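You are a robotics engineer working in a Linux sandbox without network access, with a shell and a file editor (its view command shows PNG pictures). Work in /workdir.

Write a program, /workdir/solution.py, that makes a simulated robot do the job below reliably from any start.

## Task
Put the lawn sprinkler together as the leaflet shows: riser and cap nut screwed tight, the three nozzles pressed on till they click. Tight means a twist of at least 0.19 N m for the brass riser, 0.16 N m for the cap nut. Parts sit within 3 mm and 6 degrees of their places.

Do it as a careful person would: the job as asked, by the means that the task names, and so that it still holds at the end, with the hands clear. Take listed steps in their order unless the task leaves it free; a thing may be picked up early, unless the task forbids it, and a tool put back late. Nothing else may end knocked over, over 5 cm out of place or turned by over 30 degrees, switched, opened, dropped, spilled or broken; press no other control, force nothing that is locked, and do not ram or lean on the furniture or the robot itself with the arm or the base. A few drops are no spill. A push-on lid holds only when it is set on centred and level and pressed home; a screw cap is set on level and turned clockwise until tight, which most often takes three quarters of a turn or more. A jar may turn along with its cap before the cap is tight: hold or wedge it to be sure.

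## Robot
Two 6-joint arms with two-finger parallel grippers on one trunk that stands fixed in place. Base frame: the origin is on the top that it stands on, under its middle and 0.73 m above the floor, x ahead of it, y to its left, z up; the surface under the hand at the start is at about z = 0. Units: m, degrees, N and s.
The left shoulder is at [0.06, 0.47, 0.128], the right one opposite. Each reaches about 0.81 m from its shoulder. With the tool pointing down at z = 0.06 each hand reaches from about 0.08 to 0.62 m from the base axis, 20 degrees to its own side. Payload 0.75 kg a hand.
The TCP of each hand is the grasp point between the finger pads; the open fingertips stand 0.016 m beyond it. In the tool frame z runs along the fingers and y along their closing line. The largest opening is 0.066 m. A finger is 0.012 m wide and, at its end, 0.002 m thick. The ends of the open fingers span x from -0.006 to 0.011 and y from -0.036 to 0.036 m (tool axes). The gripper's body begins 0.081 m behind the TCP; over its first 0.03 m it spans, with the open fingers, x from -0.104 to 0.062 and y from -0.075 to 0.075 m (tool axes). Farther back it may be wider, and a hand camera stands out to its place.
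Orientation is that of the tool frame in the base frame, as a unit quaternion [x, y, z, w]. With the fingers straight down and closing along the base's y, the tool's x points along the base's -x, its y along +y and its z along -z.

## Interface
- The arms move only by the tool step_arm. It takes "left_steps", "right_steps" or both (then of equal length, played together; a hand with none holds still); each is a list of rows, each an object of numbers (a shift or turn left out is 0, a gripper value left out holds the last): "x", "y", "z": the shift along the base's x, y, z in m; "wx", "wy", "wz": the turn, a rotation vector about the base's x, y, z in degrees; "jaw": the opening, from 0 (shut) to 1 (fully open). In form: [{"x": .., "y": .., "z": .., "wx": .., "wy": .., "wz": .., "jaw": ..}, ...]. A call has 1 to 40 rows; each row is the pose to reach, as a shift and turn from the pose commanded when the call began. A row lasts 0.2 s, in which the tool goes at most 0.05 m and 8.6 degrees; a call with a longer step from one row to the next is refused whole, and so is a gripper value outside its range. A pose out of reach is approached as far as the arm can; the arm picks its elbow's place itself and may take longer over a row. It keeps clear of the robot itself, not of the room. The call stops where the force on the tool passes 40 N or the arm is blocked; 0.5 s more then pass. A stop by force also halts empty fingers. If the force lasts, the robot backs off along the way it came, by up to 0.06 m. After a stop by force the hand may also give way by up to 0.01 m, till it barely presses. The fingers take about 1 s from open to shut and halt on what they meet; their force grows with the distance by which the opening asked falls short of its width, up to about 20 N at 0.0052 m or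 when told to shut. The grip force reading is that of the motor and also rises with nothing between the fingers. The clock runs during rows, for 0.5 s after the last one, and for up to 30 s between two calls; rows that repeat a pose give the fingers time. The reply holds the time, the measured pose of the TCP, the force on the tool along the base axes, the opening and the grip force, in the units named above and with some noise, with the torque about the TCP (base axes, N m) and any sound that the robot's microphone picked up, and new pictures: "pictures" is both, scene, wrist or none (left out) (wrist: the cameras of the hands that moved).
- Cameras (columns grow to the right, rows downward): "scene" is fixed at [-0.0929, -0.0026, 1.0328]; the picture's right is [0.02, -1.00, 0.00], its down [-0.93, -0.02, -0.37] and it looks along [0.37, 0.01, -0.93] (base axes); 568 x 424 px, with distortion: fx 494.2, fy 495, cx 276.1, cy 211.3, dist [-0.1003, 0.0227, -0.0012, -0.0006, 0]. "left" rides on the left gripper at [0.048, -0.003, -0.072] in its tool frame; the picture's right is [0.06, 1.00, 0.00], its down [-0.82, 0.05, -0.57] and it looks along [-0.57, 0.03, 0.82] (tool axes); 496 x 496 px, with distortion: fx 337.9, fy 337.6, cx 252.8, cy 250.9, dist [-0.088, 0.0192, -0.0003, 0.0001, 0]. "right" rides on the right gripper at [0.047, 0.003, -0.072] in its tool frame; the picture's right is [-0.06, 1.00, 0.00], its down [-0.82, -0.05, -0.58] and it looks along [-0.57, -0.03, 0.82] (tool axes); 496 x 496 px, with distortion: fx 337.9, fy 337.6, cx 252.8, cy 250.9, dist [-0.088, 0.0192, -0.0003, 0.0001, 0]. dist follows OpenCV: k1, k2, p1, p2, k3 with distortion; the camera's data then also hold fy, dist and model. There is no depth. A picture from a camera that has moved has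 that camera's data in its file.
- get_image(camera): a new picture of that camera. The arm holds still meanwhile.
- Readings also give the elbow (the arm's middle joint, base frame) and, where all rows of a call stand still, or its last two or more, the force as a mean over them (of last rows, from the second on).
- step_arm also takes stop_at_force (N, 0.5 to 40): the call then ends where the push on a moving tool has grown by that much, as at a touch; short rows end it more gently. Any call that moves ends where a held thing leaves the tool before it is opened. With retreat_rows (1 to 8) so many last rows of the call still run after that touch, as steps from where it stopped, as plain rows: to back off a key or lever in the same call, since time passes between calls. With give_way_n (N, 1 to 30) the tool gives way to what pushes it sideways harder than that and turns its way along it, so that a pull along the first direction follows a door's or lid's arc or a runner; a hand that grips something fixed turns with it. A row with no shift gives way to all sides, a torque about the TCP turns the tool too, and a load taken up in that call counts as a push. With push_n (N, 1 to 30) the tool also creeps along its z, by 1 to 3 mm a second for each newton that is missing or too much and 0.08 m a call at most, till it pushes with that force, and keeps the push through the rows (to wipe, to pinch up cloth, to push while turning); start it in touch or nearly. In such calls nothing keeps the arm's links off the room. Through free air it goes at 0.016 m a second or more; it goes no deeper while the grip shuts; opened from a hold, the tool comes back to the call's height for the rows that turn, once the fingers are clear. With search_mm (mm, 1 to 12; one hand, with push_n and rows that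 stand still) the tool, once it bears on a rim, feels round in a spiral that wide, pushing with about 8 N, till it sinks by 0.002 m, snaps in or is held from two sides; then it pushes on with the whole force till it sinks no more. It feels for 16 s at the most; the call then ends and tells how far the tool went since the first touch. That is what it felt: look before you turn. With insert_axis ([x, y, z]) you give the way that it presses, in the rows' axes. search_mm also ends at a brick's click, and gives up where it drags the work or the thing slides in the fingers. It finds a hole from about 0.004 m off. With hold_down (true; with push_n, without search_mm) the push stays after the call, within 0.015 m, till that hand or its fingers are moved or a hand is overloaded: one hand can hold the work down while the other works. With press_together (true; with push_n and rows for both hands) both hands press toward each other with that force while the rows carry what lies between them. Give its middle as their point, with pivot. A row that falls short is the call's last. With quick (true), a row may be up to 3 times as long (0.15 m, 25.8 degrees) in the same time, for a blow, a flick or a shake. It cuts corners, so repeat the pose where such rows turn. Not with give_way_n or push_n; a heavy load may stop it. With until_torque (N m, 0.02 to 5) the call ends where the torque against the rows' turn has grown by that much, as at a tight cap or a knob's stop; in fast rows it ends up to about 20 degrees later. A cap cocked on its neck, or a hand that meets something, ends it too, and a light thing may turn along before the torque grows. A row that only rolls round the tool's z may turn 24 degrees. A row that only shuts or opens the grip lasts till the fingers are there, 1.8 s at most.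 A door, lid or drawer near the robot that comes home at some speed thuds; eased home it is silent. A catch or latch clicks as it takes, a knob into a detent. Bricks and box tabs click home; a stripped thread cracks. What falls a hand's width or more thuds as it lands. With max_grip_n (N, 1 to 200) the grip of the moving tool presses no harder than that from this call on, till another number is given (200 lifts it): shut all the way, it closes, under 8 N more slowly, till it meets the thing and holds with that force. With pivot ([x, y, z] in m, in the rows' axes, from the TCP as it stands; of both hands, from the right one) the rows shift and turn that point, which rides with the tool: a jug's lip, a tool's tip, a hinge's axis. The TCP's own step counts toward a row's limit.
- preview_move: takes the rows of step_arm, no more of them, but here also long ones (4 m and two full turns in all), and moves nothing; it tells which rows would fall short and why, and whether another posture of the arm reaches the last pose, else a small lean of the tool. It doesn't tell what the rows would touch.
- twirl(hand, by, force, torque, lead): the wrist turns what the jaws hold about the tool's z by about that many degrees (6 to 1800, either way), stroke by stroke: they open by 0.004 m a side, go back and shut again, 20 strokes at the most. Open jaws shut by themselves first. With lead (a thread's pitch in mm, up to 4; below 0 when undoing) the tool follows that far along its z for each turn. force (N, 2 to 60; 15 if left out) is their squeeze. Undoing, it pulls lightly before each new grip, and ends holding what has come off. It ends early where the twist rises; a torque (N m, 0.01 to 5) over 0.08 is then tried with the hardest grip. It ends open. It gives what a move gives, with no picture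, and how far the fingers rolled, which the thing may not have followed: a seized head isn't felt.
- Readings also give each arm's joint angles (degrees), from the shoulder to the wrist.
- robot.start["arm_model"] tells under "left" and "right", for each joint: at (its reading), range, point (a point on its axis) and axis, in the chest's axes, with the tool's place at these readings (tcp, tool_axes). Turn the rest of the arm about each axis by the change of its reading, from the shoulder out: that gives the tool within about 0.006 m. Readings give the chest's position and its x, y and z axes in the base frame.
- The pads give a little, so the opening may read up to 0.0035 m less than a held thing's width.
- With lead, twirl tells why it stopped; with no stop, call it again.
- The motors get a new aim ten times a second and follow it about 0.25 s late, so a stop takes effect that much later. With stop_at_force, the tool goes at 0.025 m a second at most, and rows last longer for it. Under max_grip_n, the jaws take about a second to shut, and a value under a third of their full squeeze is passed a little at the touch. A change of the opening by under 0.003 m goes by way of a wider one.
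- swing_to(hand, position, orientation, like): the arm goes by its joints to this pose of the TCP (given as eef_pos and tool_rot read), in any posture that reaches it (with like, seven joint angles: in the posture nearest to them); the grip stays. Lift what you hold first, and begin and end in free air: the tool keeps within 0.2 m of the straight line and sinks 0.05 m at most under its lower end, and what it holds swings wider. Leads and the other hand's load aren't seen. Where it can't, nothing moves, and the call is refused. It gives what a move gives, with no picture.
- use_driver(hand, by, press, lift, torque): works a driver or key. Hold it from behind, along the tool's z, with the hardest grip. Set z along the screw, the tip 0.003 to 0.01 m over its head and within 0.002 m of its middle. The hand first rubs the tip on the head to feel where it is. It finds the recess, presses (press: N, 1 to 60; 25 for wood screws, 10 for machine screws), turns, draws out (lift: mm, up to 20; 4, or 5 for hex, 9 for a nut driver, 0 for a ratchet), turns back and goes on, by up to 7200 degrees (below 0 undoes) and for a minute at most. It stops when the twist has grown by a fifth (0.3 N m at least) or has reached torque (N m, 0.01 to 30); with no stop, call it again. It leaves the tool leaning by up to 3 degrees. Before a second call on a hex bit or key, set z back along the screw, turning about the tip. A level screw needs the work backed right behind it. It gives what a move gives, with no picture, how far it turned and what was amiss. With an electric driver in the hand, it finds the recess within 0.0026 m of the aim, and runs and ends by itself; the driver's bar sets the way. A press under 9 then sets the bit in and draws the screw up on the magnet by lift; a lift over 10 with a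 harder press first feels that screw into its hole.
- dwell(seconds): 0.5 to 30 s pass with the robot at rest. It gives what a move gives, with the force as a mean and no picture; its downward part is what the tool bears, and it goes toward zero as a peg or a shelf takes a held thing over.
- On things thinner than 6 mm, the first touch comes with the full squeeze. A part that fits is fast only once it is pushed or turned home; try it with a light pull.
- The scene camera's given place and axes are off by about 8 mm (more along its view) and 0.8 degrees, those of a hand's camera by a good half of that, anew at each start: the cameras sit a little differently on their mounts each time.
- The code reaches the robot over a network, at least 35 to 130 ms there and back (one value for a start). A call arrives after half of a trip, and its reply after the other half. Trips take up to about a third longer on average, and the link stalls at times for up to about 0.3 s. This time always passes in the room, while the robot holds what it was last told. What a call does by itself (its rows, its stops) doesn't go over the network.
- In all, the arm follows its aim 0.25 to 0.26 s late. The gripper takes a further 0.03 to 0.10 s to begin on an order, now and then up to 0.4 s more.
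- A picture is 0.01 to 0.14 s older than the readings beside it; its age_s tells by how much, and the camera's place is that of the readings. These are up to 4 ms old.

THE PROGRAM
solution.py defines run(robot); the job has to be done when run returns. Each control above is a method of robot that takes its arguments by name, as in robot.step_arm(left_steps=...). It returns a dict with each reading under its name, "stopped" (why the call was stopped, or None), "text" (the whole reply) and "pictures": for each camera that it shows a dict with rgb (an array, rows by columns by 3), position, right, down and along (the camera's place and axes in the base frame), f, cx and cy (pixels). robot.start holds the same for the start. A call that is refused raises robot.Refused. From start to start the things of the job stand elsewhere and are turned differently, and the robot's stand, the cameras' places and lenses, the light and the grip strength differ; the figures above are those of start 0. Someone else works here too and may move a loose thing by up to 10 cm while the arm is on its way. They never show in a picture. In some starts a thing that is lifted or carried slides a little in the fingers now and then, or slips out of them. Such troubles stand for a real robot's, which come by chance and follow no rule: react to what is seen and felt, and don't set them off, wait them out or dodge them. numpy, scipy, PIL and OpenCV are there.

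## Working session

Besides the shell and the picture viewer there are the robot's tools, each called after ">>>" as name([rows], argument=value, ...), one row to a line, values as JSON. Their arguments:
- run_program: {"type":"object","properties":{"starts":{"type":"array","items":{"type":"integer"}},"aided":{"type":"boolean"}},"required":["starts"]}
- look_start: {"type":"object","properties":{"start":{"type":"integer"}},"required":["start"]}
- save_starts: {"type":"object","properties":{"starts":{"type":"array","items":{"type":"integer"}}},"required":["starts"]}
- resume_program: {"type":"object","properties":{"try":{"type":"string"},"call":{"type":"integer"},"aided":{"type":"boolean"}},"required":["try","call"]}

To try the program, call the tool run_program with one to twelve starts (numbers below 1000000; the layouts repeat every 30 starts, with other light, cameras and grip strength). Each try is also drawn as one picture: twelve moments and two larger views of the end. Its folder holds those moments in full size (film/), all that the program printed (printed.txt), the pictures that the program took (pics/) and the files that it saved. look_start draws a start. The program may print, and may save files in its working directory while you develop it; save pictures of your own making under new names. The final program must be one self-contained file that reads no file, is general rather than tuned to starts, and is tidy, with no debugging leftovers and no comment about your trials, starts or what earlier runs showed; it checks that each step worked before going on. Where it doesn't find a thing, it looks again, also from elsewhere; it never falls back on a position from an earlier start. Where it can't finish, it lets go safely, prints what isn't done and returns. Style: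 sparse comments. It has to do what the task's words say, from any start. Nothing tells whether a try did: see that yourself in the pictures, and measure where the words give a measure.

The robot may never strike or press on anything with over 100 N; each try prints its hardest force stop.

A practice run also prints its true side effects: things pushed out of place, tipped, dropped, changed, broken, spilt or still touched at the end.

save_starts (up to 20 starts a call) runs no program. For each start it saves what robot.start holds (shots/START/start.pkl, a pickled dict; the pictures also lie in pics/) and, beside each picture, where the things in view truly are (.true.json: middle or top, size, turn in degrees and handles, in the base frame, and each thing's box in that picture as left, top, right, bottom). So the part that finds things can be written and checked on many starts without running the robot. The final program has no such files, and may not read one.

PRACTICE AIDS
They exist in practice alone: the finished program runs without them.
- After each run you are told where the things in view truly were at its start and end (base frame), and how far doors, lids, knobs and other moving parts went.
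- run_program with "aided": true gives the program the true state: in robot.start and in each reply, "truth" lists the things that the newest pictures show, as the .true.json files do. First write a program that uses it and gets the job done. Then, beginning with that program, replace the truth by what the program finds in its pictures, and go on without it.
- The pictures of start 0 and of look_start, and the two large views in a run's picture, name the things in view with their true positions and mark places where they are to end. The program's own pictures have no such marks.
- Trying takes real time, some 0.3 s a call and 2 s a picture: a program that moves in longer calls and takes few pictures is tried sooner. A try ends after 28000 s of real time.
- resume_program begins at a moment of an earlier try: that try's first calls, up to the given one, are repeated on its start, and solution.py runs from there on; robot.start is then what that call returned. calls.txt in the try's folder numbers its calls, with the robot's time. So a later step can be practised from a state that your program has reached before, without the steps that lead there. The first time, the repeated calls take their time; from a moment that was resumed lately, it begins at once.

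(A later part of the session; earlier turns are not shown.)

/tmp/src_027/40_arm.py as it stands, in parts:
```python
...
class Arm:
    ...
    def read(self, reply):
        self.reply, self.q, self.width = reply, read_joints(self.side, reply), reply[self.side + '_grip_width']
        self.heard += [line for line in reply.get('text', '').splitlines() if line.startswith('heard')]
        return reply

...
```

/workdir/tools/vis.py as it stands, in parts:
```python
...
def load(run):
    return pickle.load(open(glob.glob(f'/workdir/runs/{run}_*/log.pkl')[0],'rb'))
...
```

```bash
cd /workdir; cat src/80_job.py
```

```text
# ---------------------------------------------------------------- the job

STROKE = 135
RETRY_OFFSETS = np.array([[0, 0, 0], [0, 0, 0], [-1, 0, 0], [1, 0, 0], [0, 1, 0], [0, -1, 0]]) * 0.7 * MM


class Job(Planner):
    """Fits the parts in their order.

    caught: the load is on its place and must not be lifted. clicked: the spigot on which a nozzle has just clicked.
    hint: where to look first for a lost part.
    """

    def __init__(self, robot):
        super().__init__(robot)
        self.done, self.caught, self.clicked, self.hint = 0, False, None, None

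    def about_axis(self, angle):
        return spun(pose(self.foot), angle) @ pose(-self.foot)

    def note_turn(self, target, point):
        """Turns the rotor and what is on it till this spigot is in line with the point."""
        turn = self.about_axis(bearing(point - self.foot) - bearing(self.rotor.pose[:3, :3] @ SPIGOTS[target]))
        for thing in self.bench.fitted[5:]:
            thing.pose = turn @ thing.pose

    def find_spigot(self, view, target):
        view.hidden = view.hidden | view.silhouette(self.load, view.tool @ self.hold, 3)
        expected = self.rotor.pose @ pose(SPIGOTS[target])
        for span in (7.5, 25, 55):
            share, T = best(fit([view], SPIGOT, self.about_axis(angle) @ expected, (1.5, 1.5, 0.4, 0.3, 0.3, 1))
                            for angle in np.arange(-span, span + 1, 2.5))
            if share > 0.48:
                break
        self.note('spigot', view, SPIGOT, T, share, expected)
        if share < 0.42:
            raise Failure('a spigot is not where it was')
        self.note_turn(target, T[:3, 3])
        return T[:3, 3]

    def overview(self):
        """Looks at the whole sprinkler and brings its place and the rotor's turn up to date."""
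        for arm in sorted(self.arms, key=lambda arm: norm(arm.base - self.foot) - 0.15 * (arm in self.out)):
            height = 0.09 if self.done > 3 else 0.05
            view = self.look_at(arm, self.foot + UP * height, 0.22, (0, 60, -60)[self.setbacks % 3], 10)
            if view:
                break
        else:
            raise Failure('the sprinkler is out of sight')
        self.sight(view)
        if self.done > 3:
            share, T = best(fit([view], ROTOR, spun(self.rotor.pose, angle), (0.7, 0.7, 0.5, 0.3, 0.3, 4), fine=(8, 5, 3, 2))
                            for angle in range(-60, 60, 4))
            self.note('rotor', view, ROTOR, T, share, self.rotor.pose)
            taken, red = [k for k in range(3) if k not in self.bare], view.colour('red')

            def redness(T):
                return sum(red[view.silhouette(NOZZLE, T @ pose(SPIGOTS[k] + UP * 0.0127))].sum() for k in taken)

            self.note_turn(0, apply(max((spun(T, angle) for angle in (0, 120, -120)), key=redness), SPIGOTS[0]))
        return view

    def perch(self, step, target, view):
        """The part's pose if the view shows it on its place or a little over it."""
        place, part = self.place(step, target), step.part
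        guesses = [raised(place, height) for height in np.arange(0, step.top + 0.002, 0.004)]
        if part in (ROTOR, NOZZLE):
            guesses = [self.about_axis(angle) @ T for T in guesses[::1 if part.round else 2] for angle in (0, 3, -3, 6, -6)]
        colour, fits = view.colour(part.colour), []
        for guess in guesses:
            share, T = fit([view], part, guess, (0.7, 0.7, 2, 0.7, 0.7, 3), fine=(7, 4, 2.5, 2))
            fits.append((share - 1.5 * (T[2, 3] - place[2, 3]), T))
        share, T = best(fits)
        shown = view.silhouette(part, T) & ~view.hidden
        coloured = colour[shown].mean() if shown.any() else 0
        self.note('perch', view, part, T, share, place)
        self.log('coloured', coloured)
        return T if share > (0.55 if step.torque else 0.42) and (coloured > 0.3 or part is BUSH) else None

    def confirm(self, step, view):
        """Whether this step's part sits on its place. One that is only perched there counts as loose again."""
        del self.bench.fitted[self.done + 2:]
        for target in [self.clicked] if self.clicked is not None else self.targets(step):
            place, T = self.place(step, target), self.perch(step, target, view)
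            if T is None:
                continue
            thing, height = Thing(step.part, T), T[2, 3] - place[2, 3]
            self.bench.loose = [other for other in self.bench.loose if norm(other.middle - thing.middle) > 0.015]
            if step.part is NOZZLE:
                self.note_turn(target, T[:3, 3])
                home, place = target == self.clicked, self.place(step, target)
            else:
                home = tilt(T[:3, 2]) < 4 and height < (step.inside + 0.002 if step.torque else 0.0035)
            if home:
                thing.pose = upright(T, place[:3, 3] + UP * max(height, 0) * bool(step.torque))
            (self.bench.fitted if home else self.bench.loose).append(thing)
            return home
        return False

    def lift(self, arm, thing, grip):
        self.hint = thing.middle
        try:
            self.take(arm, thing, grip)
        finally:
            self.bench.squeeze = 0.0
        if self.rise(arm, HOVER):
            raise Failure('the arm was ' + arm.reply['stopped'])
        self.inspect(arm, arm.look())

    def set_down(self, arm, step):
        """Puts the load on a free spot and looks how it came to rest."""
        part = self.load
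        spots = self.spots(arm, Thing(part, arm.tool() @ self.hold), self.endings(step))
        for _ in range(3):
            cost, T = self.best_rest(arm, part, self.hold, spots)
            if T is None:
                raise Failure(f'there is no room for the {part.name}')
            self.log('rest', cost, T[:3, 3], tilt(-T[:3, 2]), tilt((T @ self.hold)[:3, 2]))
            planned = T @ self.hold
            self.travel(arm, raised(T, HOVER))
            self.inspect(arm, arm.look())
            if tilt(planned[:3, 2], (T @ self.hold)[:3, 2]) < 6:
                break
        T = raised(T, apply(planned, part.points)[:, 2].min() - apply(T @ self.hold, part.points)[:, 2].min())
        arm.approach(raised(T, 0.008), self.hold[:3, 3], side=0.003)
        arm.sink(raised(T, -0.001), self.hold[:3, 3], 0.003, give=0.003)
        self.hint = Thing(part, T @ self.hold).middle
        self.release(arm)
        self.examine(arm, self.hint, [part])

    def carry(self, arm, step):
        """Brings the load over the place that suits the way it is held, and returns that target."""
        options = [(cost, (target, spin)) for target in self.targets(step)
                   for cost, spin in zip(self.put_costs(arm, step, target, self.hold), SPINS)
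                   if step.part.round or spin % 120 == 0]
        choice = cheapest(options)[1]
        if choice is None or tilt(-self.hold[:3, 2]) > 42:
            raise Failure(f'the {step.part.name} has shifted in the fingers')
        target, spin = choice
        self.travel(arm, raised(spun(self.place(step, target), spin), step.top + HOVER) @ inv(self.hold))
        return target

    def take_aim(self, arm, step, target):
        """The tool's pose at which the load would be seated, from a new picture of both."""
        view = arm.look()
        T = self.inspect(arm, view)
        if step.part is NOZZLE:
            return upright(T, self.find_spigot(view, target) + UP * 0.0127) @ inv(self.hold)
        self.sight(view)
        T = upright(T, self.place(step, target)[:3, 3])
        return (T if step.part.round else spun(T, -wrap(bearing(T[:3, 0]), 120))) @ inv(self.hold)

    def line_up(self, arm, step, target):
        """Brings the load close over its place. Returns the target and the tool's pose at which it would be seated."""
        for _ in range(6):
            goal, tip = self.take_aim(arm, step, target), self.hold[:3, 3]
            over = raised(goal, step.top + 0.017)
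            miss = arm.miss(over, tip)
            if norm(miss[:2]) < 0.003 and abs(miss[2]) < 0.005 and norm(miss[3:5]) < 2.5:
                return target, goal
            if norm(miss[:2]) > 0.02 or norm(miss[3:]) > 15 or arm.solve(over, -2) is None:
                target = self.carry(arm, step)
            else:
                arm.approach(over, tip, side=0.0025)
        raise Failure(f'the {step.part.name} could not be lined up')

    def seat(self, arm, step):
        """Lowers the load onto its place till it is in, and returns the target that it is on."""
        target = self.carry(arm, step)
        for attempt, offset in enumerate(RETRY_OFFSETS):
            target, goal = self.line_up(arm, step, target)
            goal, tip = pose(rot(z=arm.q[0]) @ offset) @ goal, self.hold[:3, 3]
            arm.heard.clear()
            arm.sink(raised(goal, step.aim), tip, step.entry - step.aim)
            T = self.inspect(arm, arm.look())
            off = T[:3, 3] - apply(goal, tip)
            self.log('SEAT', step.part.name, off * 1e3, 'inside', step.inside * 1e3, 'tilt', tilt(T[:3, 2]))
            entered = (off[2] < step.inside + attempt * 0.3 * MM and norm(off[:2]) < 0.006
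                       and tilt(T[:3, 2]) < (4 if step.torque else 9))
            if step.part is NOZZLE and entered:
                self.press(arm, goal)
            if arm.clicked if step.part is NOZZLE else entered:
                self.caught = True
                return target
            self.rise(arm, step.top + HOVER - off[2])
        raise Failure(f'the {step.part.name} would not go on')

    def press(self, arm, goal):
        """Presses the nozzle on till it clicks, or till it is so low that the spigot must have swung away."""
        tip = self.hold[:3, 3]
        for _ in range(6):
            if arm.clicked or arm.miss(goal, tip)[2] > 0.0065 or arm.push(0.003, tip):
                break
        arm.relax()

    def turn_back(self, arm, step, target):
        """Takes back the turn that fitting the nozzle gave the rotor."""
        arm.relax()
        T = self.inspect(arm, arm.look())
        turn = -wrap(bearing(T[:3, 3] - self.foot), 120)
        self.log('rotor turned', -turn)
        start, columns = raised(arm.tool(), self.place(step, target)[2, 3] - T[2, 3]), self.bench.obstacles(self.bench.fitted)
        for angle in np.linspace(0, turn, int(abs(turn) / 10 + 1.85))[1:]:
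            goal = self.about_axis(angle) @ start
            if self.bench.cost(arm, [goal, backed(goal)], hand_points(opening(NOZZLE)), columns) == np.inf:
                break
            arm.line(goal, learning=0)
        self.note_turn(target, apply(arm.tool(), self.hold[:3, 3]))

    def put(self, step):
        """Brings a part to its place and lets go of it there. Returns a view of the result."""
        for _ in range(5):
            self.survey([later.part for later in STEPS[self.done:]], self.hint)
            (arm, thing, grip), direct = self.plan(step)
            self.lift(arm, thing, grip)
            if direct:
                break
            self.set_down(arm, step)
        else:
            raise Failure(f'the {step.part.name} could not be taken in the right way')
        target = self.seat(arm, step)
        if step.part is NOZZLE:
            self.clicked = target
            self.turn_back(arm, step, target)
        self.bench.fitted.append(Thing(step.part, arm.tool() @ self.hold))
        self.release(arm, max(BACK_OFF, step.top + 0.012))
        view = arm.look()
        if step.part is not NOZZLE:
            self.sight(view)
        return view

    def stroke(self, arm, step):
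        """Turns the gripped part as far as the wrist goes; tells whether it came tight."""
        for _ in range(4):
            if arm.aim[5] > STROKE - 5 or not arm.roll(STROKE - arm.aim[5], 6, until_torque=0.12):
                break
            for _ in range(16):
                twist = arm.twist()
                self.log('twist', twist, arm.q[5], arm.lag[5])
                if twist > step.torque + 0.14:
                    break
                arm.roll(1.5)
            if twist > step.torque + 0.08:
                return True
        return False

    def screw(self, step):
        """Screws the seated part down, stroke by stroke, till it is tight on its seat."""
        def over(arm, roll):
            T = raised(self.bench.fitted[-1].pose, 0.0015) @ grip_frame(step.part, 0, centred=True)
            q = arm.solve(T, -30)
            return T if q is None else spun(T, roll - q[5])

        def cost(arm):
            poses = [over(arm, 0), raised(over(arm, 0), 0.02)]
            return self.bench.cost(arm, poses, hand_points(JAW), self.bench.obstacles(self.bench.fitted)) - (arm in self.out)

        arm, tight = min(self.arms, key=cost), False
        starts = [raised(over(arm, -STROKE), height) for height in (0.04, 0.033, 0.026)]
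        self.travel(arm, next((T for T in starts if arm.solve(T) is not None), starts[-1]), opening(step.part))
        for _ in range(18):
            view = arm.look()
            self.sight(view)
            if not self.confirm(step, view):
                raise Failure(f'the {step.part.name} is not on its thread')
            if tight and self.bench.fitted[-1].pose[2, 3] < self.place(step, 0)[2, 3] + 0.003:
                return self.rise(arm, BACK_OFF)
            arm.roll(-STROKE - arm.aim[5], 22)
            arm.approach(over(arm, -STROKE), UP * TIP)
            arm.grip(0)
            if abs(arm.width - step.part.width) > 0.005:
                raise Failure(f'the fingers missed the {step.part.name}')
            tight = self.stroke(arm, step)
            arm.relax()
            arm.grip(opening(step.part))
        raise Failure(f'the {step.part.name} did not come tight')

    def recover(self, step):
        """Empties the hand: lets go of a load that is on its place, and sets any other down."""
        arm = self.out[0]
        arm.relax()
        arm.rest(rows=4)
        if self.load and not self.holds(arm):
            self.hint = arm.tool()[:3, 3] * [1, 1, 0]
        elif self.load and not self.caught:
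            try:
                return self.set_down(arm, step)
            except Failure as trouble:
                print('While setting a part down:', trouble)
                if self.load and self.holds(arm):
                    return None
        self.load = None
        arm.grip(max(arm.width, opening(step.part)))
        return self.rise(arm, BACK_OFF, -arm.tool()[:3, 2])

    def install(self, step):
        self.clicked = None
        for self.setbacks in range(9):
            try:
                if self.setbacks:
                    self.recover(step)
                self.caught = False
                if self.load:
                    continue
                if not (self.setbacks and self.confirm(step, self.overview())):
                    if self.clicked is not None and self.setbacks < 4:
                        continue
                    self.clicked = None
                    if not self.confirm(step, self.put(step)):
                        raise Failure(f'the {step.part.name} is not seen on its place')
                if step.torque:
                    self.screw(step)
                if step.part is NOZZLE:
                    self.bare.remove(self.clicked)
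                self.done += 1
                return
            except (Failure, self.arms[0].robot.Refused) as trouble:
                print(f'Setback with the {step.part.name}:', trouble)
                self.log('SETBACK', step.part.name, trouble)
        raise Failure(f'the {step.part.name} could not be fitted')

    def leave(self):
        """Lets go of whatever is still held, low over the bench, and takes the hands away."""
        if self.load:
            self.recover(STEPS[self.done])
        if self.load:
            arm = self.out[0]
            drop = apply(arm.tool() @ self.hold, self.load.points)[:, 2].min()
            arm.sink(raised(arm.tool(), -drop), self.hold[:3, 3], drop)
            self.release(arm)
        for arm in self.arms:
            self.park(arm)


def run(robot):
    job = Job(robot)
    try:
        job.prepare()
        for step in STEPS:
            job.install(step)
            job.checkpoint()
    except (Failure, robot.Refused) as trouble:
        print('Stopped:', trouble)
    try:
        job.leave()
    except (Failure, robot.Refused) as trouble:
        print('The hands could not be taken clear:', trouble)
    left = [step.part.name for step in STEPS[job.done:]]
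    print('Not fitted: ' + ', '.join(left) if left else 'The sprinkler is assembled.')
```

```bash
cd /workdir; cat dev/cases.py dev/offline.py; echo ------; cat /tmp/c2.py; ls /tmp/*.pkl /tmp/c*.py; ls runs | tail -15
```

```text
exec(open('/workdir/dev/offline.py').read())
PARTS={p.name:p for p in (FOOT,CONNECTOR,SCREEN,RISER,BUSH,ROTOR,NUT,NOZZLE,SPIGOT)}
TRUE={'foot':'sprinkler foot','rotor':'three-arm rotor','nozzle':'arm nozzle'}
def collect(runs,want,out):
    res=[]
    for d in sorted(sum([glob.glob(f'/workdir/runs/{r}_start*') for r in runs],[])):
        if not os.path.exists(d+'/notes.pkl'): continue
        L=pickle.load(open(d+'/log.pkl','rb')); V=pickle.load(open(d+'/notes.pkl','rb'))[1]
        for v in V:
            if not want(v): continue
            side=v['side']; calls=[v['call']]
            if v['tag']=='examined': calls=[i for i in range(v['call']-8,v['call']+1) if side in (L[i][2].get('pictures') or {})][-2:]
            keep=lambda r:{k:x for k,x in r.items() if k.startswith(side) or k in('pictures','truth')}
            tr=[t for i in calls for t in L[i][2].get('truth') or [] if t['name']==TRUE.get(v['part'],v['part'])]
            tr=min(tr[::-1],key=lambda t:norm(t['centre'][:2]-v['T'][:2,3])) if tr and v['T'] is not None else None
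            res.append(dict(v,run=d.split('/')[-1],replies=[keep(L[i][2]) for i in calls],true=tr))
        del L
    pickle.dump(res,open(out,'wb')); print(len(res))
_last=[None]
def views_of(c):
    if c['run']!=_last[0]: View.grids.clear(); _last[0]=c['run']
    out=[]
    for r in c['replies']:
        a=Arm(Fake(r),c['side']); a.calibrate(c['errors']); a.cast=c['cast']; out.append(View(a,r['pictures'][c['side']]))
    return out
def things(c,k): return [Thing(PARTS[n],T) for n,T in c[k]]
import pickle,glob,sys,os,json,time
import numpy as np
np.set_printoptions(precision=4, suppress=True, linewidth=170)
for f in sorted(glob.glob('/workdir/src/*.py')): exec(compile(open(f).read(),f,'exec'))
def loadrun(run,start): return pickle.load(open(glob.glob(f'/workdir/runs/{run}_start{start}/log.pkl')[0],'rb'))
class Fake:
    def __init__(s,start): s.start=start
def replay_views(L,arms=None):
    arms=arms or {h:Arm(Fake(L[0][2]),h) for h in SHOULDER}; out=[]
    for n,kw,r in L[1:]:
        if 'left_eef_pos' in r:
            for h,a in arms.items(): a.q=read_joints(h,r); a.width=r[h+'_grip_width']
        for c,p in (r.get('pictures') or {}).items():
            if c in arms: v=View(arms[c],p); v.truth=r.get('truth'); out.append(v)
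    return arms,out
def grid(ims,cols,f='/workdir/view/a.png'):
    ims=list(ims)
    while len(ims)%cols: ims.append(ims[0]*0)
    cv2.imwrite(f,np.vstack([np.hstack(ims[i:i+cols]) for i in range(0,len(ims),cols)]))
def bgr(v): return np.clip((v.rgb[:,:,::-1]/255.)**0.7*255,0,255).astype(np.uint8)
def draw(v,items,sc=2,crop=None,text=None):
    im=cv2.resize(bgr(v),None,fx=sc,fy=sc,interpolation=cv2.INTER_CUBIC); U=[]
    for part,T in items:
        eye=apply(inv(T),v.eye); X,t,o=part.edges(eye,norm(eye)/338*4); uv=v.pixels(apply(T,X)); U.append(uv)
        for q,k in zip(uv,o): cv2.circle(im,tuple(np.round(((q+.5)*sc-.5)*16).astype(int)),16,(0,255,0) if k else (255,0,255),-1,cv2.LINE_AA,4)
    if crop:
        uv=np.clip(U[0],0,495); c=(uv.min(0)+uv.max(0))/2; r=np.ptp(uv,axis=0).max()/2+14
        im=cv2.resize(cv2.getRectSubPix(im,(int(r*2*sc),int(r*2*sc)),tuple(c*sc)),(crop,crop),interpolation=cv2.INTER_AREA)
    if text: cv2.putText(im,text,(3,13),0,0.42,(0,255,255),1)
    return im
Bench.log=Arm.log=staticmethod(lambda *a:None)
------
exec(open('/workdir/dev/cases.py').read())
if not os.path.exists('/tmp/ex.pkl'): collect(['023','026','027'],lambda v:v['tag']=='examined' and v['T'] is not None and v['share']>1.27,'/tmp/ex.pkl')
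C=pickle.load(open('/tmp/ex.pkl','rb'))
src=open('/workdir/src/30_vision.py').read()
src=src[src.index('def recognise'):src.index('def find_fingers')].replace("    if standing > score -","    DBG[:]=[score,standing,tilt(T[:3,2]),T,S]\n    if standing > score -")
DBG=[]; exec(src)
for c in C:
    part=PARTS[c['part']]
    if not c['true'] or not(part is NUT or c['true']['tilt']>3): continue
    vs=views_of(c); mid=Thing(part,c['T']).middle
    recognise(vs,part,mid*[1,1,0]+UP*.02,things(c,'fitted')+things(c,'loose'))
    print(c['run'][9:],c['call'],c['part'][:7],'true t%d z%.0f'%(c['true']['tilt'],c['true']['foot_top_z'][0]*1e3),'free %.2f t%.0f'%(DBG[0],DBG[2]),'margin %.2f'%(DBG[0]-DBG[1]),end=' || ' )
    sys.stdout.flush()
/tmp/H.pkl
/tmp/bush.pkl
/tmp/c.py
/tmp/c1.py
/tmp/c2.py
/tmp/c3.py
/tmp/c4.py
/tmp/c5.py
/tmp/cal.py
/tmp/cal2.py
/tmp/calib.pkl
/tmp/calls.py
/tmp/cmd.py
/tmp/cr.py
/tmp/ex.pkl
/tmp/fing.pkl
/tmp/footobs.pkl
/tmp/heldnoz.pkl
/tmp/noz.pkl
/tmp/nozrows.pkl
/tmp/nut.pkl
/tmp/nut28.pkl
/tmp/trials.pkl
027_start377
027_start378
027_start380
028_start381
028_start382
028_start384
028_start385
028_start386
028_start387
028_start388
028_start389
028_start399
028_start400
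028_start404
028_start405
```

```bash
cd /workdir; grep -v "step left\| cal \|text: stops\|coloured\|twist" runs/028_start400/out.txt | awk 'NR>=38' | cut -c1-200 | head -120
```

```text
[144 266s] rest 4.2602 [ 0.16 -0.07  0.02] 45.0 4.6171
[146 271s] held brass riser share 0.75 pos [150.05 -78.87  31.76] tilt 5.1 moved [-0.02  0.13 -0.01  0.07 -0.    0.  ] TRUE [0.15, -0.081] 0.029 t5 y-113
[159 289s] examined brass riser share 1.66 pos [148.27 -77.68   0.22] tilt 0.1 moved  TRUE [0.15, -0.077] 0.0 t0 y-112
[159 289s] plan brass riser 2.0077 direct left 0.0 squeeze 0.0
[162 303s] loose brass riser share 0.84 pos [147.74 -77.41   1.31] tilt 0.3 moved [-0.53  0.27  1.09 -0.17  0.14 -0.  ] TRUE [0.15, -0.077] 0.0 t0 y-112
[164 305s] at grasp [ 0.4  -0.03 -0.64 -0.03 -0.33 -0.02]
[166 307s] gripped 0.0502 32.3
[168 309s] held brass riser share 0.65 pos [147.34 -74.76  27.57] tilt 0.1 moved [-0.32 -0.47  2.88  0.19 -0.23 -0.  ] TRUE [0.15, -0.074] 0.026 t0 y-112
[170 313s] held brass riser share 0.71 pos [363.24 130.34 100.51] tilt 0.7 moved [-0.01  0.08  0.06  0.03 -0.05  0.  ] TRUE [0.368, 0.128] 0.099 t1 y-69
[170 313s] foot foot share 0.85 pos [360.54 132.14  12.65] tilt 0.1 moved [ 0.24 -0.11  0.02 -0.05 -0.01  0.  ] TRUE [0.384, 0.13] 0.012 t0 y-90
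[174 316s] held brass riser share 0.69 pos [360.78 131.51  82.46] tilt 0.2 moved [ 0.07  0.1  -0.03  0.09 -0.01 -0.  ] TRUE [0.366, 0.129] 0.082 t0 y-69
[174 316s] foot foot share 0.98 pos [360.34 132.11  12.54] tilt 0.0 moved [-0.21 -0.03 -0.11 -0.02  0.01  0.  ] TRUE [0.384, 0.13] 0.012 t0 y-90
[186 326s] held brass riser share 0.74 pos [360.34 132.05  49.58] tilt 0.2 moved [ 0.02 -0.12  0.27 -0.24  0.02  0.  ] TRUE [0.365, 0.13] 0.049 t0 y-69
[186 326s] SEAT brass riser [ 0.   -0.06  5.44] inside 8.9 tilt 0.241
[190 330s] foot foot share 0.90 pos [360.66 132.02  12.67] tilt 0.0 moved [ 0.33 -0.09  0.13 -0.03 -0.01  0.  ] TRUE [0.384, 0.13] 0.012 t0 y-90
[190 330s] perch brass riser share 0.81 pos [360.46 132.11  50.61] tilt 0.5 moved [-0.2   0.09  6.33 -0.31 -0.38  0.01] TRUE [0.365, 0.13] 0.049 t0 y-69
[192 336s] foot foot share 0.86 pos [361.12 131.24  12.46] tilt 0.0 moved [ 0.45 -0.78 -0.22  0.01 -0.02  0.  ] TRUE [0.384, 0.13] 0.012 t0 y-90
[192 336s] perch brass riser share 0.91 pos [360.88 130.71  49.95] tilt 0.4 moved [-0.23 -0.54  5.89  0.36  0.03  0.  ] TRUE [0.365, 0.13] 0.049 t0 y-69
[204 360s] foot foot share 0.94 pos [360.98 131.79  12.86] tilt 0.0 moved [-0.13  0.55  0.4   0.04  0.03  0.  ] TRUE [0.384, 0.13] 0.012 t0 y-90
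[204 360s] perch brass riser share 0.80 pos [361.14 131.62  48.26] tilt 0.4 moved [ 0.16 -0.17  3.8   0.06  0.38  0.  ] TRUE [0.365, 0.13] 0.048 t0 y21
[213 386s] foot foot share 0.93 pos [361.28 131.61  12.92] tilt 0.0 moved [ 0.29 -0.18  0.06  0.03  0.02  0.  ] TRUE [0.384, 0.13] 0.012 t0 y-90
[213 386s] perch brass riser share 0.71 pos [360.9  131.45  46.7 ] tilt 1.3 moved [-0.37 -0.16  2.18  0.04  1.3   0.01] TRUE [0.365, 0.13] 0.046 t0 y111
[221 406s] foot foot share 0.93 pos [361.22 131.71  12.73] tilt 0.0 moved [-0.06  0.1  -0.19  0.03  0.01 -0.  ] TRUE [0.384, 0.13] 0.012 t0 y-90
[221 406s] perch brass riser share 0.80 pos [361.32 131.53  45.49] tilt 0.4 moved [ 0.1  -0.18  1.16  0.09  0.41  0.  ] TRUE [0.365, 0.13] 0.045 t0 y-158
[227 426s]    text: stopped in row 6 (left hand): the torque grew by the amount asked; the commanded pose is now the measured one
[245 440s] foot foot share 0.92 pos [361.3  131.33  12.74] tilt 0.0 moved [ 0.08 -0.38  0.01  0.02  0.02  0.  ] TRUE [0.384, 0.129] 0.012 t0 y-90
[245 440s] perch brass riser share 0.83 pos [361.4  131.25  44.2 ] tilt 0.6 moved [ 0.1  -0.08 -0.14  0.01  0.62  0.  ] TRUE [0.366, 0.13] 0.044 t0 y-61
[246 442s] CHECKPOINT 2
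[246 442s] plan bearing bush 2.0067 direct left 20.0 squeeze 0.0
[249 450s] loose bearing bush share 0.54 pos [476.63   9.06  11.52] tilt 0.4 moved [-0.72 -0.56 -0.18  0.23  0.25 -0.  ] TRUE [0.48, 0.006] 0.012 t0 y-169
[252 452s] at grasp [ 0.48  0.03  0.25 -0.21  0.02 -0.65]
[254 454s] gripped 0.0267 33.2
[256 456s] held bearing bush share 0.59 pos [477.48   9.54  42.2 ] tilt 0.6 moved [-0.12  0.04  0.37  0.57  0.26 -0.  ] TRUE [0.481, 0.006] 0.043 t0 y-169
[258 460s] held bearing bush share 0.57 pos [361.21 131.87 159.46] tilt 1.2 moved [-0.6   0.14  0.02 -0.43 -0.39 -0.  ] TRUE [0.366, 0.13] 0.158 t3 y-151
[258 460s] foot foot share 0.89 pos [361.45 131.6   11.99] tilt 0.0 moved [ 0.15  0.27 -0.75  0.   -0.   -0.  ] TRUE [0.384, 0.129] 0.012 t0 y-90
[261 462s] held bearing bush share 0.60 pos [361.3  132.36 138.37] tilt 0.9 moved [-0.15  0.15 -0.    0.3   0.31 -0.  ] TRUE [0.366, 0.13] 0.138 t1 y-151
[261 462s] foot foot share 0.87 pos [360.85 131.53  12.06] tilt 0.0 moved [-0.6  -0.07  0.07 -0.   -0.   -0.  ] TRUE [0.384, 0.129] 0.012 t0 y-90
[280 478s] held bearing bush share 0.64 pos [360.79 130.66  73.16] tilt 1.6 moved [ 0.04 -0.12 -0.59  1.36  1.46 -0.01] TRUE [0.366, 0.129] 0.073 t1 y-151
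[280 478s] SEAT bearing bush [-0.06 -0.86 -0.51] inside 18.4 tilt 1.6056
[284 482s] foot foot share 0.90 pos [361.44 131.3   12.32] tilt 0.0 moved [ 0.59 -0.23  0.26 -0.01 -0.01 -0.  ] TRUE [0.385, 0.129] 0.012 t0 y-90
[284 482s] perch bearing bush share 0.54 pos [360.78 131.6   74.86] tilt 0.1 moved [-0.66  0.3   0.93  0.05  0.04  0.  ] TRUE [0.366, 0.129] 0.074 t0 y-151
[284 482s] CHECKPOINT 3
[284 482s] plan rotor 0.0759 direct left 0.0 squeeze 0.0
[286 486s] loose rotor share 0.76 pos [284.64 373.4   11.93] tilt 0.5 moved [-0.32 -0.65 -0.12  0.34  0.2   0.03] TRUE [0.306, 0.377] 0.012 t0 y-34
[290 490s] at grasp [-0.19 -0.18 -0.45  0.07  0.18 -0.09]
[292 492s] gripped 0.035 32.8
[294 494s] held rotor share 0.55 pos [283.77 374.2   41.34] tilt 0.8 moved [ 0.84  0.16  0.87 -0.19 -1.33  0.15] TRUE [0.305, 0.378] 0.041 t0 y-34
[296 499s] held rotor share 0.50 pos [360.07 132.1  147.44] tilt 5.1 moved [-0.22  1.36  0.82  4.08  1.18 -0.29] TRUE [0.375, 0.117] 0.143 t2 y-103
[296 499s] foot foot share 0.89 pos [361.16 131.57  11.87] tilt 0.0 moved [-0.28  0.27 -0.46 -0.    0.01 -0.  ] TRUE [0.385, 0.129] 0.012 t0 y-90
[302 506s] held rotor share 0.48 pos [361.66 131.25 140.51] tilt 0.7 moved [-0.31 -0.    0.03 -0.06  0.31 -0.27] TRUE [0.376, 0.118] 0.133 t4 y-102
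[302 506s] foot foot share 0.88 pos [361.57 131.67  12.09] tilt 0.0 moved [0.4  0.1  0.22 0.   0.   0.  ] TRUE [0.385, 0.129] 0.012 t0 y-90
[316 518s] held rotor share 0.54 pos [361.63 131.72  85.23] tilt 2.1 moved [ 0.18  0.42 -0.35  2.26  0.47  0.66] TRUE [0.376, 0.118] 0.084 t1 y-102
[316 518s] SEAT rotor [ 0.06  0.04 -0.26] inside 11.6 tilt 2.0857
[320 523s] foot foot share 0.82 pos [361.51 131.7   12.21] tilt 0.0 moved [-0.06  0.02  0.12  0.    0.    0.  ] TRUE [0.385, 0.129] 0.012 t0 y-90
[320 523s] perch rotor share 0.59 pos [362.14 131.1   85.77] tilt 0.7 moved [ 0.63 -0.59  0.16  0.5   0.52  0.45] TRUE [0.376, 0.118] 0.085 t0 y-102
[320 523s] CHECKPOINT 4
[320 523s] plan cap nut inf shift right 20.0 squeeze 0.0
[323 534s] loose cap nut share 0.85 pos [ 425.89 -246.4    -0.81] tilt 0.2 moved [-0.03  0.53 -0.8   0.15 -0.05  0.  ] TRUE [0.426, -0.249] 0.0 t0 y5
[326 537s] at grasp [ 0.58 -0.63 -0.99 -0.11  0.01  0.04]
[328 539s] gripped 0.029 32.7
[330 541s] held cap nut share 0.82 pos [ 423.6  -247.36   28.05] tilt 0.6 moved [-0.56  0.83  1.63  0.3   0.03 -0.  ] TRUE [0.424, -0.25] 0.028 t1 y5
[330 541s] rest 0.7943 [ 0.17 -0.05  0.02] 20.0 0.2012
[332 550s] held cap nut share 0.77 pos [169.57 -49.42  31.51] tilt 0.5 moved [ 0.   -0.22  0.3  -0.15  0.14 -0.  ] TRUE [0.172, -0.049] 0.032 t0 y155
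[344 568s] examined cap nut share 1.56 pos [170.15 -49.63  -0.42] tilt 0.0 moved  TRUE [0.172, -0.049] 0.0 t0 y156
[344 568s] plan cap nut 0.0026 direct left 0.0 squeeze 0.0
[347 580s] loose cap nut share 0.57 pos [169.32 -49.67  -0.12] tilt 0.1 moved [-0.83 -0.04  0.29  0.02  0.09 -0.  ] TRUE [0.172, -0.049] 0.0 t0 y156
[351 584s] at grasp [ 0.38  0.34  0.66  0.08  0.13 -0.14]
[353 585s] gripped 0.029 32.8
[355 587s] held cap nut share 0.72 pos [167.61 -49.21  27.68] tilt 1.0 moved [-0.14 -1.12  0.55 -1.56 -0.62 -0.  ] TRUE [0.17, -0.049] 0.027 t0 y155
[356 590s]    text: stopped in row 8 (left hand): the held thing left the tool; the commanded pose is now the measured one
[356 590s] SETBACK cap nut the arm was stopped in row 8 (left hand): the held thing left the tool; the commanded pose is now the measured one
[363 599s] foot foot share 0.92 pos [362.08 131.49  11.77] tilt 0.0 moved [ 0.57 -0.2  -0.44 -0.01  0.   -0.  ] TRUE [0.385, 0.129] 0.012 t0 y-90
[363 599s] rotor rotor share 0.52 pos [362.06 131.2   85.12] tilt 0.1 moved [-0.03 -0.29 -0.06 -0.04 -0.04  0.58] TRUE [0.376, 0.118] 0.085 t0 y-102
[363 599s] perch cap nut share 0.22 pos [362.24 131.61 123.94] tilt 0.0 moved [ 0.16  0.11 12.36 -0.02  0.03  0.  ] TRUE [0.21, -0.043] -0.002 t169 y20
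[369 613s] examined cap nut share 1.57 pos [205.96 -43.26  12.13] tilt 0.0 moved  TRUE [0.21, -0.043] -0.002 t169 y20
[369 613s] plan cap nut 0.0042 direct left 0.0 squeeze 0.0
[371 617s] loose cap nut share 0.49 pos [206.33 -41.08  12.9 ] tilt 0.1 moved [ 0.37  2.18  0.77 -0.05 -0.05  0.  ] TRUE [0.21, -0.043] -0.002 t169 y20
[374 620s] at grasp [-0.49 -0.84 -0.49  0.    0.3   0.15]
[376 622s] gripped 0.0281 32.8
[378 624s] held cap nut share 0.78 pos [204.98 -40.34  37.05] tilt 5.8 moved [ 0.78 -0.18 -3.11  5.8   0.91  0.03] TRUE [0.208, -0.042] 0.029 t179 y27
[380 628s] held cap nut share 0.75 pos [364.61 132.2  156.75] tilt 0.2 moved [-0.34  0.34  0.3   0.51  0.37  0.  ] TRUE [0.369, 0.129] 0.147 t173 y61
[380 628s] foot foot share 0.83 pos [361.44 131.61  12.26] tilt 0.0 moved [-0.64  0.12  0.49 -0.01  0.    0.  ] TRUE [0.385, 0.129] 0.012 t0 y-90
[383 630s] held cap nut share 0.72 pos [360.31 131.42 140.45] tilt 0.8 moved [ 0.44 -0.27 -0.39 -0.67 -0.5  -0.  ] TRUE [0.365, 0.129] 0.131 t173 y62
[383 630s] foot foot share 0.86 pos [361.28 131.65  12.26] tilt 0.0 moved [-0.16  0.04 -0.   -0.01  0.01  0.  ] TRUE [0.385, 0.129] 0.012 t0 y-90
[409 651s] held cap nut share 0.64 pos [362.71 129.44 127.02] tilt 5.4 moved [ 0.1  -0.09  1.67  4.57  4.3  -0.01] TRUE [0.367, 0.128] 0.122 t180 y63
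[409 651s] SEAT cap nut [ 1.43 -2.21 14.96] inside 10.2 tilt 5.4152
[411 654s] held cap nut share 0.73 pos [358.06 135.74 140.16] tilt 6.5 moved [-0.59  0.48  2.64 -1.05 -0.92  0.01] TRUE [0.363, 0.133] 0.132 t178 y63
[411 654s] foot foot share 0.90 pos [361.21 131.81  12.01] tilt 0.0 moved [-0.07  0.16 -0.25 -0.01  0.01 -0.  ] TRUE [0.385, 0.129] 0.012 t0 y-90
[416 658s] held cap nut share 0.66 pos [361.19 131.64 136.98] tilt 2.7 moved [-0.22  0.12 -1.39  1.96  1.93 -0.  ] TRUE [0.366, 0.129] 0.129 t176 y63
[416 658s] foot foot share 0.80 pos [361.52 131.49  12.3 ] tilt 0.0 moved [ 0.31 -0.32  0.29 -0.01  0.    0.  ] TRUE [0.385, 0.129] 0.012 t0 y-90
[419 661s] held cap nut share 0.62 pos [361.01 131.28 140.82] tilt 0.4 moved [ 0.21 -0.15 -0.07 -0.22 -0.17  0.  ] TRUE [0.365, 0.129] 0.132 t173 y63
[419 661s] foot foot share 0.81 pos [361.4  131.44  12.15] tilt 0.0 moved [-0.12 -0.05 -0.16 -0.01 -0.   -0.  ] TRUE [0.385, 0.129] 0.012 t0 y-90
[460 694s] held cap nut share 0.62 pos [361.74 130.95 128.82] tilt 0.0 moved [-0.04  0.1   0.01  0.4   0.3   0.  ] TRUE [0.366, 0.129] 0.121 t173 y63
[460 694s] SEAT cap nut [ 0.34 -0.5  16.87] inside 10.2 tilt 0.038
[462 696s] held cap nut share 0.67 pos [362.69 129.3  150.12] tilt 1.3 moved [-0.51  0.21  0.39  0.45  0.7  -0.  ] TRUE [0.367, 0.127] 0.142 t174 y62
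[462 696s] foot foot share 0.81 pos [361.43 131.33  12.13] tilt 0.0 moved [ 0.03 -0.11 -0.02 -0.01  0.   -0.  ] TRUE [0.385, 0.129] 0.012 t0 y-90
[466 699s] held cap nut share 0.63 pos [361.32 131.31 139.8 ] tilt 2.1 moved [ 0.52 -0.3   0.11 -1.25 -1.47 -0.  ] TRUE [0.366, 0.129] 0.131 t172 y62
[466 699s] foot foot share 0.80 pos [361.49 131.43  12.09] tilt 0.0 moved [ 0.06  0.1  -0.04 -0.01  0.   -0.  ] TRUE [0.385, 0.129] 0.012 t0 y-90
[499 726s] held cap nut share 0.64 pos [361.86 131.56 128.77] tilt 0.4 moved [ 0.05 -0.06 -0.58  0.62  0.83  0.  ] TRUE [0.366, 0.129] 0.121 t174 y62
[499 726s] SEAT cap nut [ 0.83 -0.4  16.88] inside 10.2 tilt 0.4372
[501 728s] held cap nut share 0.65 pos [359.56 133.15 130.42] tilt 0.8 moved [-0.28  0.16  2.52 -2.02 -2.24 -0.01] TRUE [0.365, 0.131] 0.121 t177 y63
[501 728s] foot foot share 0.84 pos [360.94 130.75  11.75] tilt 0.0 moved [-0.55 -0.68 -0.34 -0.01  0.   -0.  ] TRUE [0.385, 0.129] 0.012 t0 y-90
[514 739s] held cap nut share 0.65 pos [361.11 132.23 133.64] tilt 4.7 moved [-0.33  0.75 -1.6   2.97  3.03  0.02] TRUE [0.366, 0.129] 0.126 t177 y63
[514 739s] foot foot share 0.83 pos [361.58 131.54  12.15] tilt 0.0 moved [ 0.64  0.79  0.4  -0.01  0.   -0.  ] TRUE [0.385, 0.129] 0.012 t0 y-90
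[516 740s] held cap nut share 0.66 pos [361.06 131.59 136.58] tilt 0.4 moved [ 0.45 -0.6  -0.51 -0.53 -0.51  0.  ] TRUE [0.365, 0.129] 0.128 t172 y63
[516 740s] foot foot share 0.79 pos [361.71 131.23  12.2 ] tilt 0.0 moved [ 0.12 -0.3   0.05 -0.    0.   -0.  ] TRUE [0.385, 0.129] 0.012 t0 y-90
[547 766s] held cap nut share 0.70 pos [363.06 130.07 129.49] tilt 0.8 moved [ 0.03  0.01  0.04 -0.15 -0.1  -0.  ] TRUE [0.367, 0.128] 0.121 t172 y63
[547 766s] SEAT cap nut [ 0.9  -0.63 17.49] inside 10.2 tilt 0.8277
[549 768s] held cap nut share 0.66 pos [356.93 137.07 127.42] tilt 1.6 moved [ 1.03 -1.14 -1.47 -1.02 -1.08 -0.02] TRUE [0.361, 0.136] 0.121 t176 y63
[549 768s] foot foot share 0.85 pos [361.57 131.3   12.3 ] tilt 0.0 moved [-0.14  0.06  0.1  -0.01  0.    0.  ] TRUE [0.385, 0.129] 0.012 t0 y-90
[551 770s] held cap nut share 0.67 pos [361.97 131.51 140.76] tilt 0.5 moved [-0.17  0.24  0.52 -0.1  -0.31 -0.  ] TRUE [0.365, 0.13] 0.134 t175 y62
[551 770s] foot foot share 0.81 pos [361.64 131.2   12.  ] tilt 0.0 moved [ 0.07 -0.1  -0.3  -0.01 -0.   -0.  ] TRUE [0.385, 0.129] 0.012 t0 y-90
[573 788s] held cap nut share 0.64 pos [362.95 130.42 128.49] tilt 0.4 moved [-0.4   0.32  0.26  0.64  0.8  -0.  ] TRUE [0.367, 0.129] 0.121 t174 y62
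[573 788s] SEAT cap nut [ 0.78 -1.23 16.7 ] inside 10.2 tilt 0.4095
[575 790s] held cap nut share 0.65 pos [358.07 135.5  135.3 ] tilt 1.6 moved [-0.37  0.4   2.1  -1.35 -1.18  0.01] TRUE [0.363, 0.133] 0.127 t177 y62
[575 790s] foot foot share 0.84 pos [361.74 131.11  11.97] tilt 0.0 moved [ 0.1  -0.09 -0.03 -0.01  0.01 -0.  ] TRUE [0.385, 0.129] 0.012 t0 y-90
[577 791s] held cap nut share 0.67 pos [361.56 130.38 138.86] tilt 3.0 moved [-0.32  0.52 -1.09  2.16  2.06  0.02] TRUE [0.366, 0.127] 0.131 t176 y62
[577 791s] foot foot share 0.79 pos [361.94 130.99  12.24] tilt 0.0 moved [ 0.2  -0.12  0.27 -0.01  0.    0.  ] TRUE [0.385, 0.129] 0.012 t0 y-90
[583 796s] held cap nut share 0.62 pos [362.4  131.01 137.75] tilt 1.2 moved [ 0.57 -0.75 -0.43 -0.86 -0.95  0.  ] TRUE [0.367, 0.129] 0.129 t173 y62
[583 796s] foot foot share 0.79 pos [361.56 131.    12.08] tilt 0.0 moved [-0.38  0.01 -0.16 -0.01  0.01 -0.  ] TRUE [0.385, 0.129] 0.012 t0 y-90
```

```bash
cd /workdir; cat > /tmp/c6.py <<'EOF'
exec(open('/workdir/dev/cases.py').read())
C=pickle.load(open('/tmp/nut28.pkl','rb'))
for i,c in enumerate(C): print(i,c['run'],c['call'],c['tag'],'%.2f'%c['share'],c['true'] and (c['true']['tilt'],c['true']['foot_top_z']),end=' | ')
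print()
C=pickle.load(open('/tmp/nut.pkl','rb'))
print(len(C),[ (c['tag'],c['true'] and c['true']['tilt']) for c in C][:40])
EOF
python3 /tmp/c6.py | cut -c1-3000; cat /tmp/c5.py
```

```text
0 028_start381 48 examined 1.47 (0, [0.012, 0.035]) | 1 028_start381 301 loose 0.78 (0, [0.012, 0.035]) | 2 028_start381 310 held 0.86 (1, [0.039, 0.062]) | 3 028_start381 312 held 0.76 (1, [0.156, 0.179]) | 4 028_start381 315 held 0.79 (1, [0.139, 0.162]) | 5 028_start381 323 held 0.78 (0, [0.121, 0.143]) | 6 028_start381 327 perch 0.87 (0, [0.121, 0.143]) | 7 028_start381 329 perch 0.88 (0, [0.121, 0.143]) | 8 028_start381 341 perch 0.91 (0, [0.12, 0.142]) | 9 028_start381 349 perch 0.88 (0, [0.118, 0.141]) | 10 028_start381 359 perch 0.89 (0, [0.117, 0.14]) | 11 028_start381 367 perch 0.89 (0, [0.116, 0.139]) | 12 028_start381 375 perch 0.85 (0, [0.115, 0.138]) | 13 028_start381 383 perch 0.91 (0, [0.114, 0.136]) | 14 028_start381 391 perch 0.83 (0, [0.113, 0.135]) | 15 028_start381 400 perch 0.86 (0, [0.112, 0.134]) | 16 028_start381 462 perch 0.86 (0, [0.112, 0.134]) | 17 028_start382 56 examined 1.61 (0, [0.012, 0.035]) | 18 028_start382 305 loose 0.83 (0, [0.012, 0.035]) | 19 028_start382 312 held 0.80 (0, [0.041, 0.064]) | 20 028_start382 314 held 0.74 (1, [0.146, 0.169]) | 21 028_start382 320 held 0.73 (1, [0.141, 0.164]) | 22 028_start382 330 held 0.70 (0, [0.121, 0.143]) | 23 028_start382 334 perch 0.76 (0, [0.121, 0.143]) | 24 028_start382 337 perch 0.90 (0, [0.121, 0.143]) | 25 028_start382 349 perch 0.85 (0, [0.12, 0.143]) | 26 028_start382 360 perch 0.88 (0, [0.119, 0.141]) | 27 028_start382 368 perch 0.87 (0, [0.118, 0.14]) | 28 028_start382 378 perch 0.90 (0, [0.117, 0.139]) | 29 028_start382 386 perch 0.82 (0, [0.116, 0.138]) | 30 028_start382 394 perch 0.86 (0, [0.114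, 0.137]) | 31 028_start382 402 perch 0.85 (0, [0.113, 0.136]) | 32 028_start382 411 perch 0.87 (0, [0.112, 0.135]) | 33 028_start382 454 perch 0.87 (0, [0.112, 0.134]) | 34 028_start384 44 examined 1.56 (0, [0.0, 0.023]) | 35 028_start384 313 loose 0.71 (0, [0.0, 0.023]) | 36 028_start384 320 held 0.65 (0, [0.03, 0.053]) | 37 028_start384 322 held 0.76 (0, [0.15, 0.173]) | 38 028_start384 325 held 0.69 (0, [0.141, 0.164]) | 39 028_start384 332 held 0.74 (0, [0.121, 0.143]) | 40 028_start384 336 perch 0.83 (0, [0.121, 0.143]) | 41 028_start384 338 perch 0.81 (0, [0.121, 0.143]) | 42 028_start384 350 perch 0.85 (0, [0.12, 0.142]) | 43 028_start384 360 perch 0.81 (0, [0.118, 0.141]) | 44 028_start384 369 perch 0.79 (0, [0.117, 0.14]) | 45 028_start384 377 perch 0.82 (0, [0.116, 0.139]) | 46 028_start384 391 perch 0.79 (0, [0.115, 0.138]) | 47 028_start384 402 perch 0.84 (0, [0.114, 0.137]) | 48 028_start384 410 perch 0.82 (0, [0.113, 0.135]) | 49 028_start384 420 perch 0.73 (0, [0.112, 0.134]) | 50 028_start384 454 perch 0.75 (0, [0.112, 0.134]) | 51 028_start385 44 examined 1.48 (0, [0.012, 0.035]) | 52 028_start385 319 loose 0.81 (0, [0.012, 0.035]) | 53 028_start385 327 held 0.81 (1, [0.043, 0.065]) | 54 028_start385 329 held 0.84 (0, [0.148, 0.17]) | 55 028_start385 333 held 0.83 (1, [0.139, 0.162]) | 56 028_start385 339 held 0.76 (0, [0.121, 0.143]) | 57 028_sta
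184 [('examined', 0), ('loose', 0), ('held', 0), ('held', 1), ('held', 1), ('held', 0), ('examined', 0), ('loose', 0), ('held', 0), ('held', 3), ('held', 1), ('held', 0), ('examined', 0), ('loose', 0), ('held', 0), ('held', 1), ('held', 0), ('held', 0), ('examined', 0), ('loose', 0), ('held', 1), ('held', 2), ('held', 0), ('held', 0), ('examined', 0), ('loose', 0), ('held', 0), ('held', 5), ('examined', 0), ('loose', 0), ('held', 0), ('held', 1), ('held', 0), ('held', 0), ('held', 1), ('held', 1), ('held', 0), ('examined', 0), ('loose', 0), ('held', 0)]
exec(open('/workdir/dev/cases.py').read())
collect(['028'],lambda v:v['part']=='cap nut' and v['tag'] in('examined','loose','held','perch'),'/tmp/nut28.pkl')
C=[c for c in pickle.load(open('/tmp/nut28.pkl','rb')) if '400' in c['run']]; ims=[]
for c in C:
    if c['call'] in(344,347,355,369,371,378,383,632,636,643,648,670,683,687) or c['tag']=='examined' and 695<c['call']<730:
        for v in views_of(c): ims.append(draw(v,[(NUT,c['T'])],4,200,c['tag']+' %d t%.0f|%s'%(c['call'],tilt(c['T'][:3,2]),c['true'] and c['true']['tilt'])))
grid(ims[:24],6)
```

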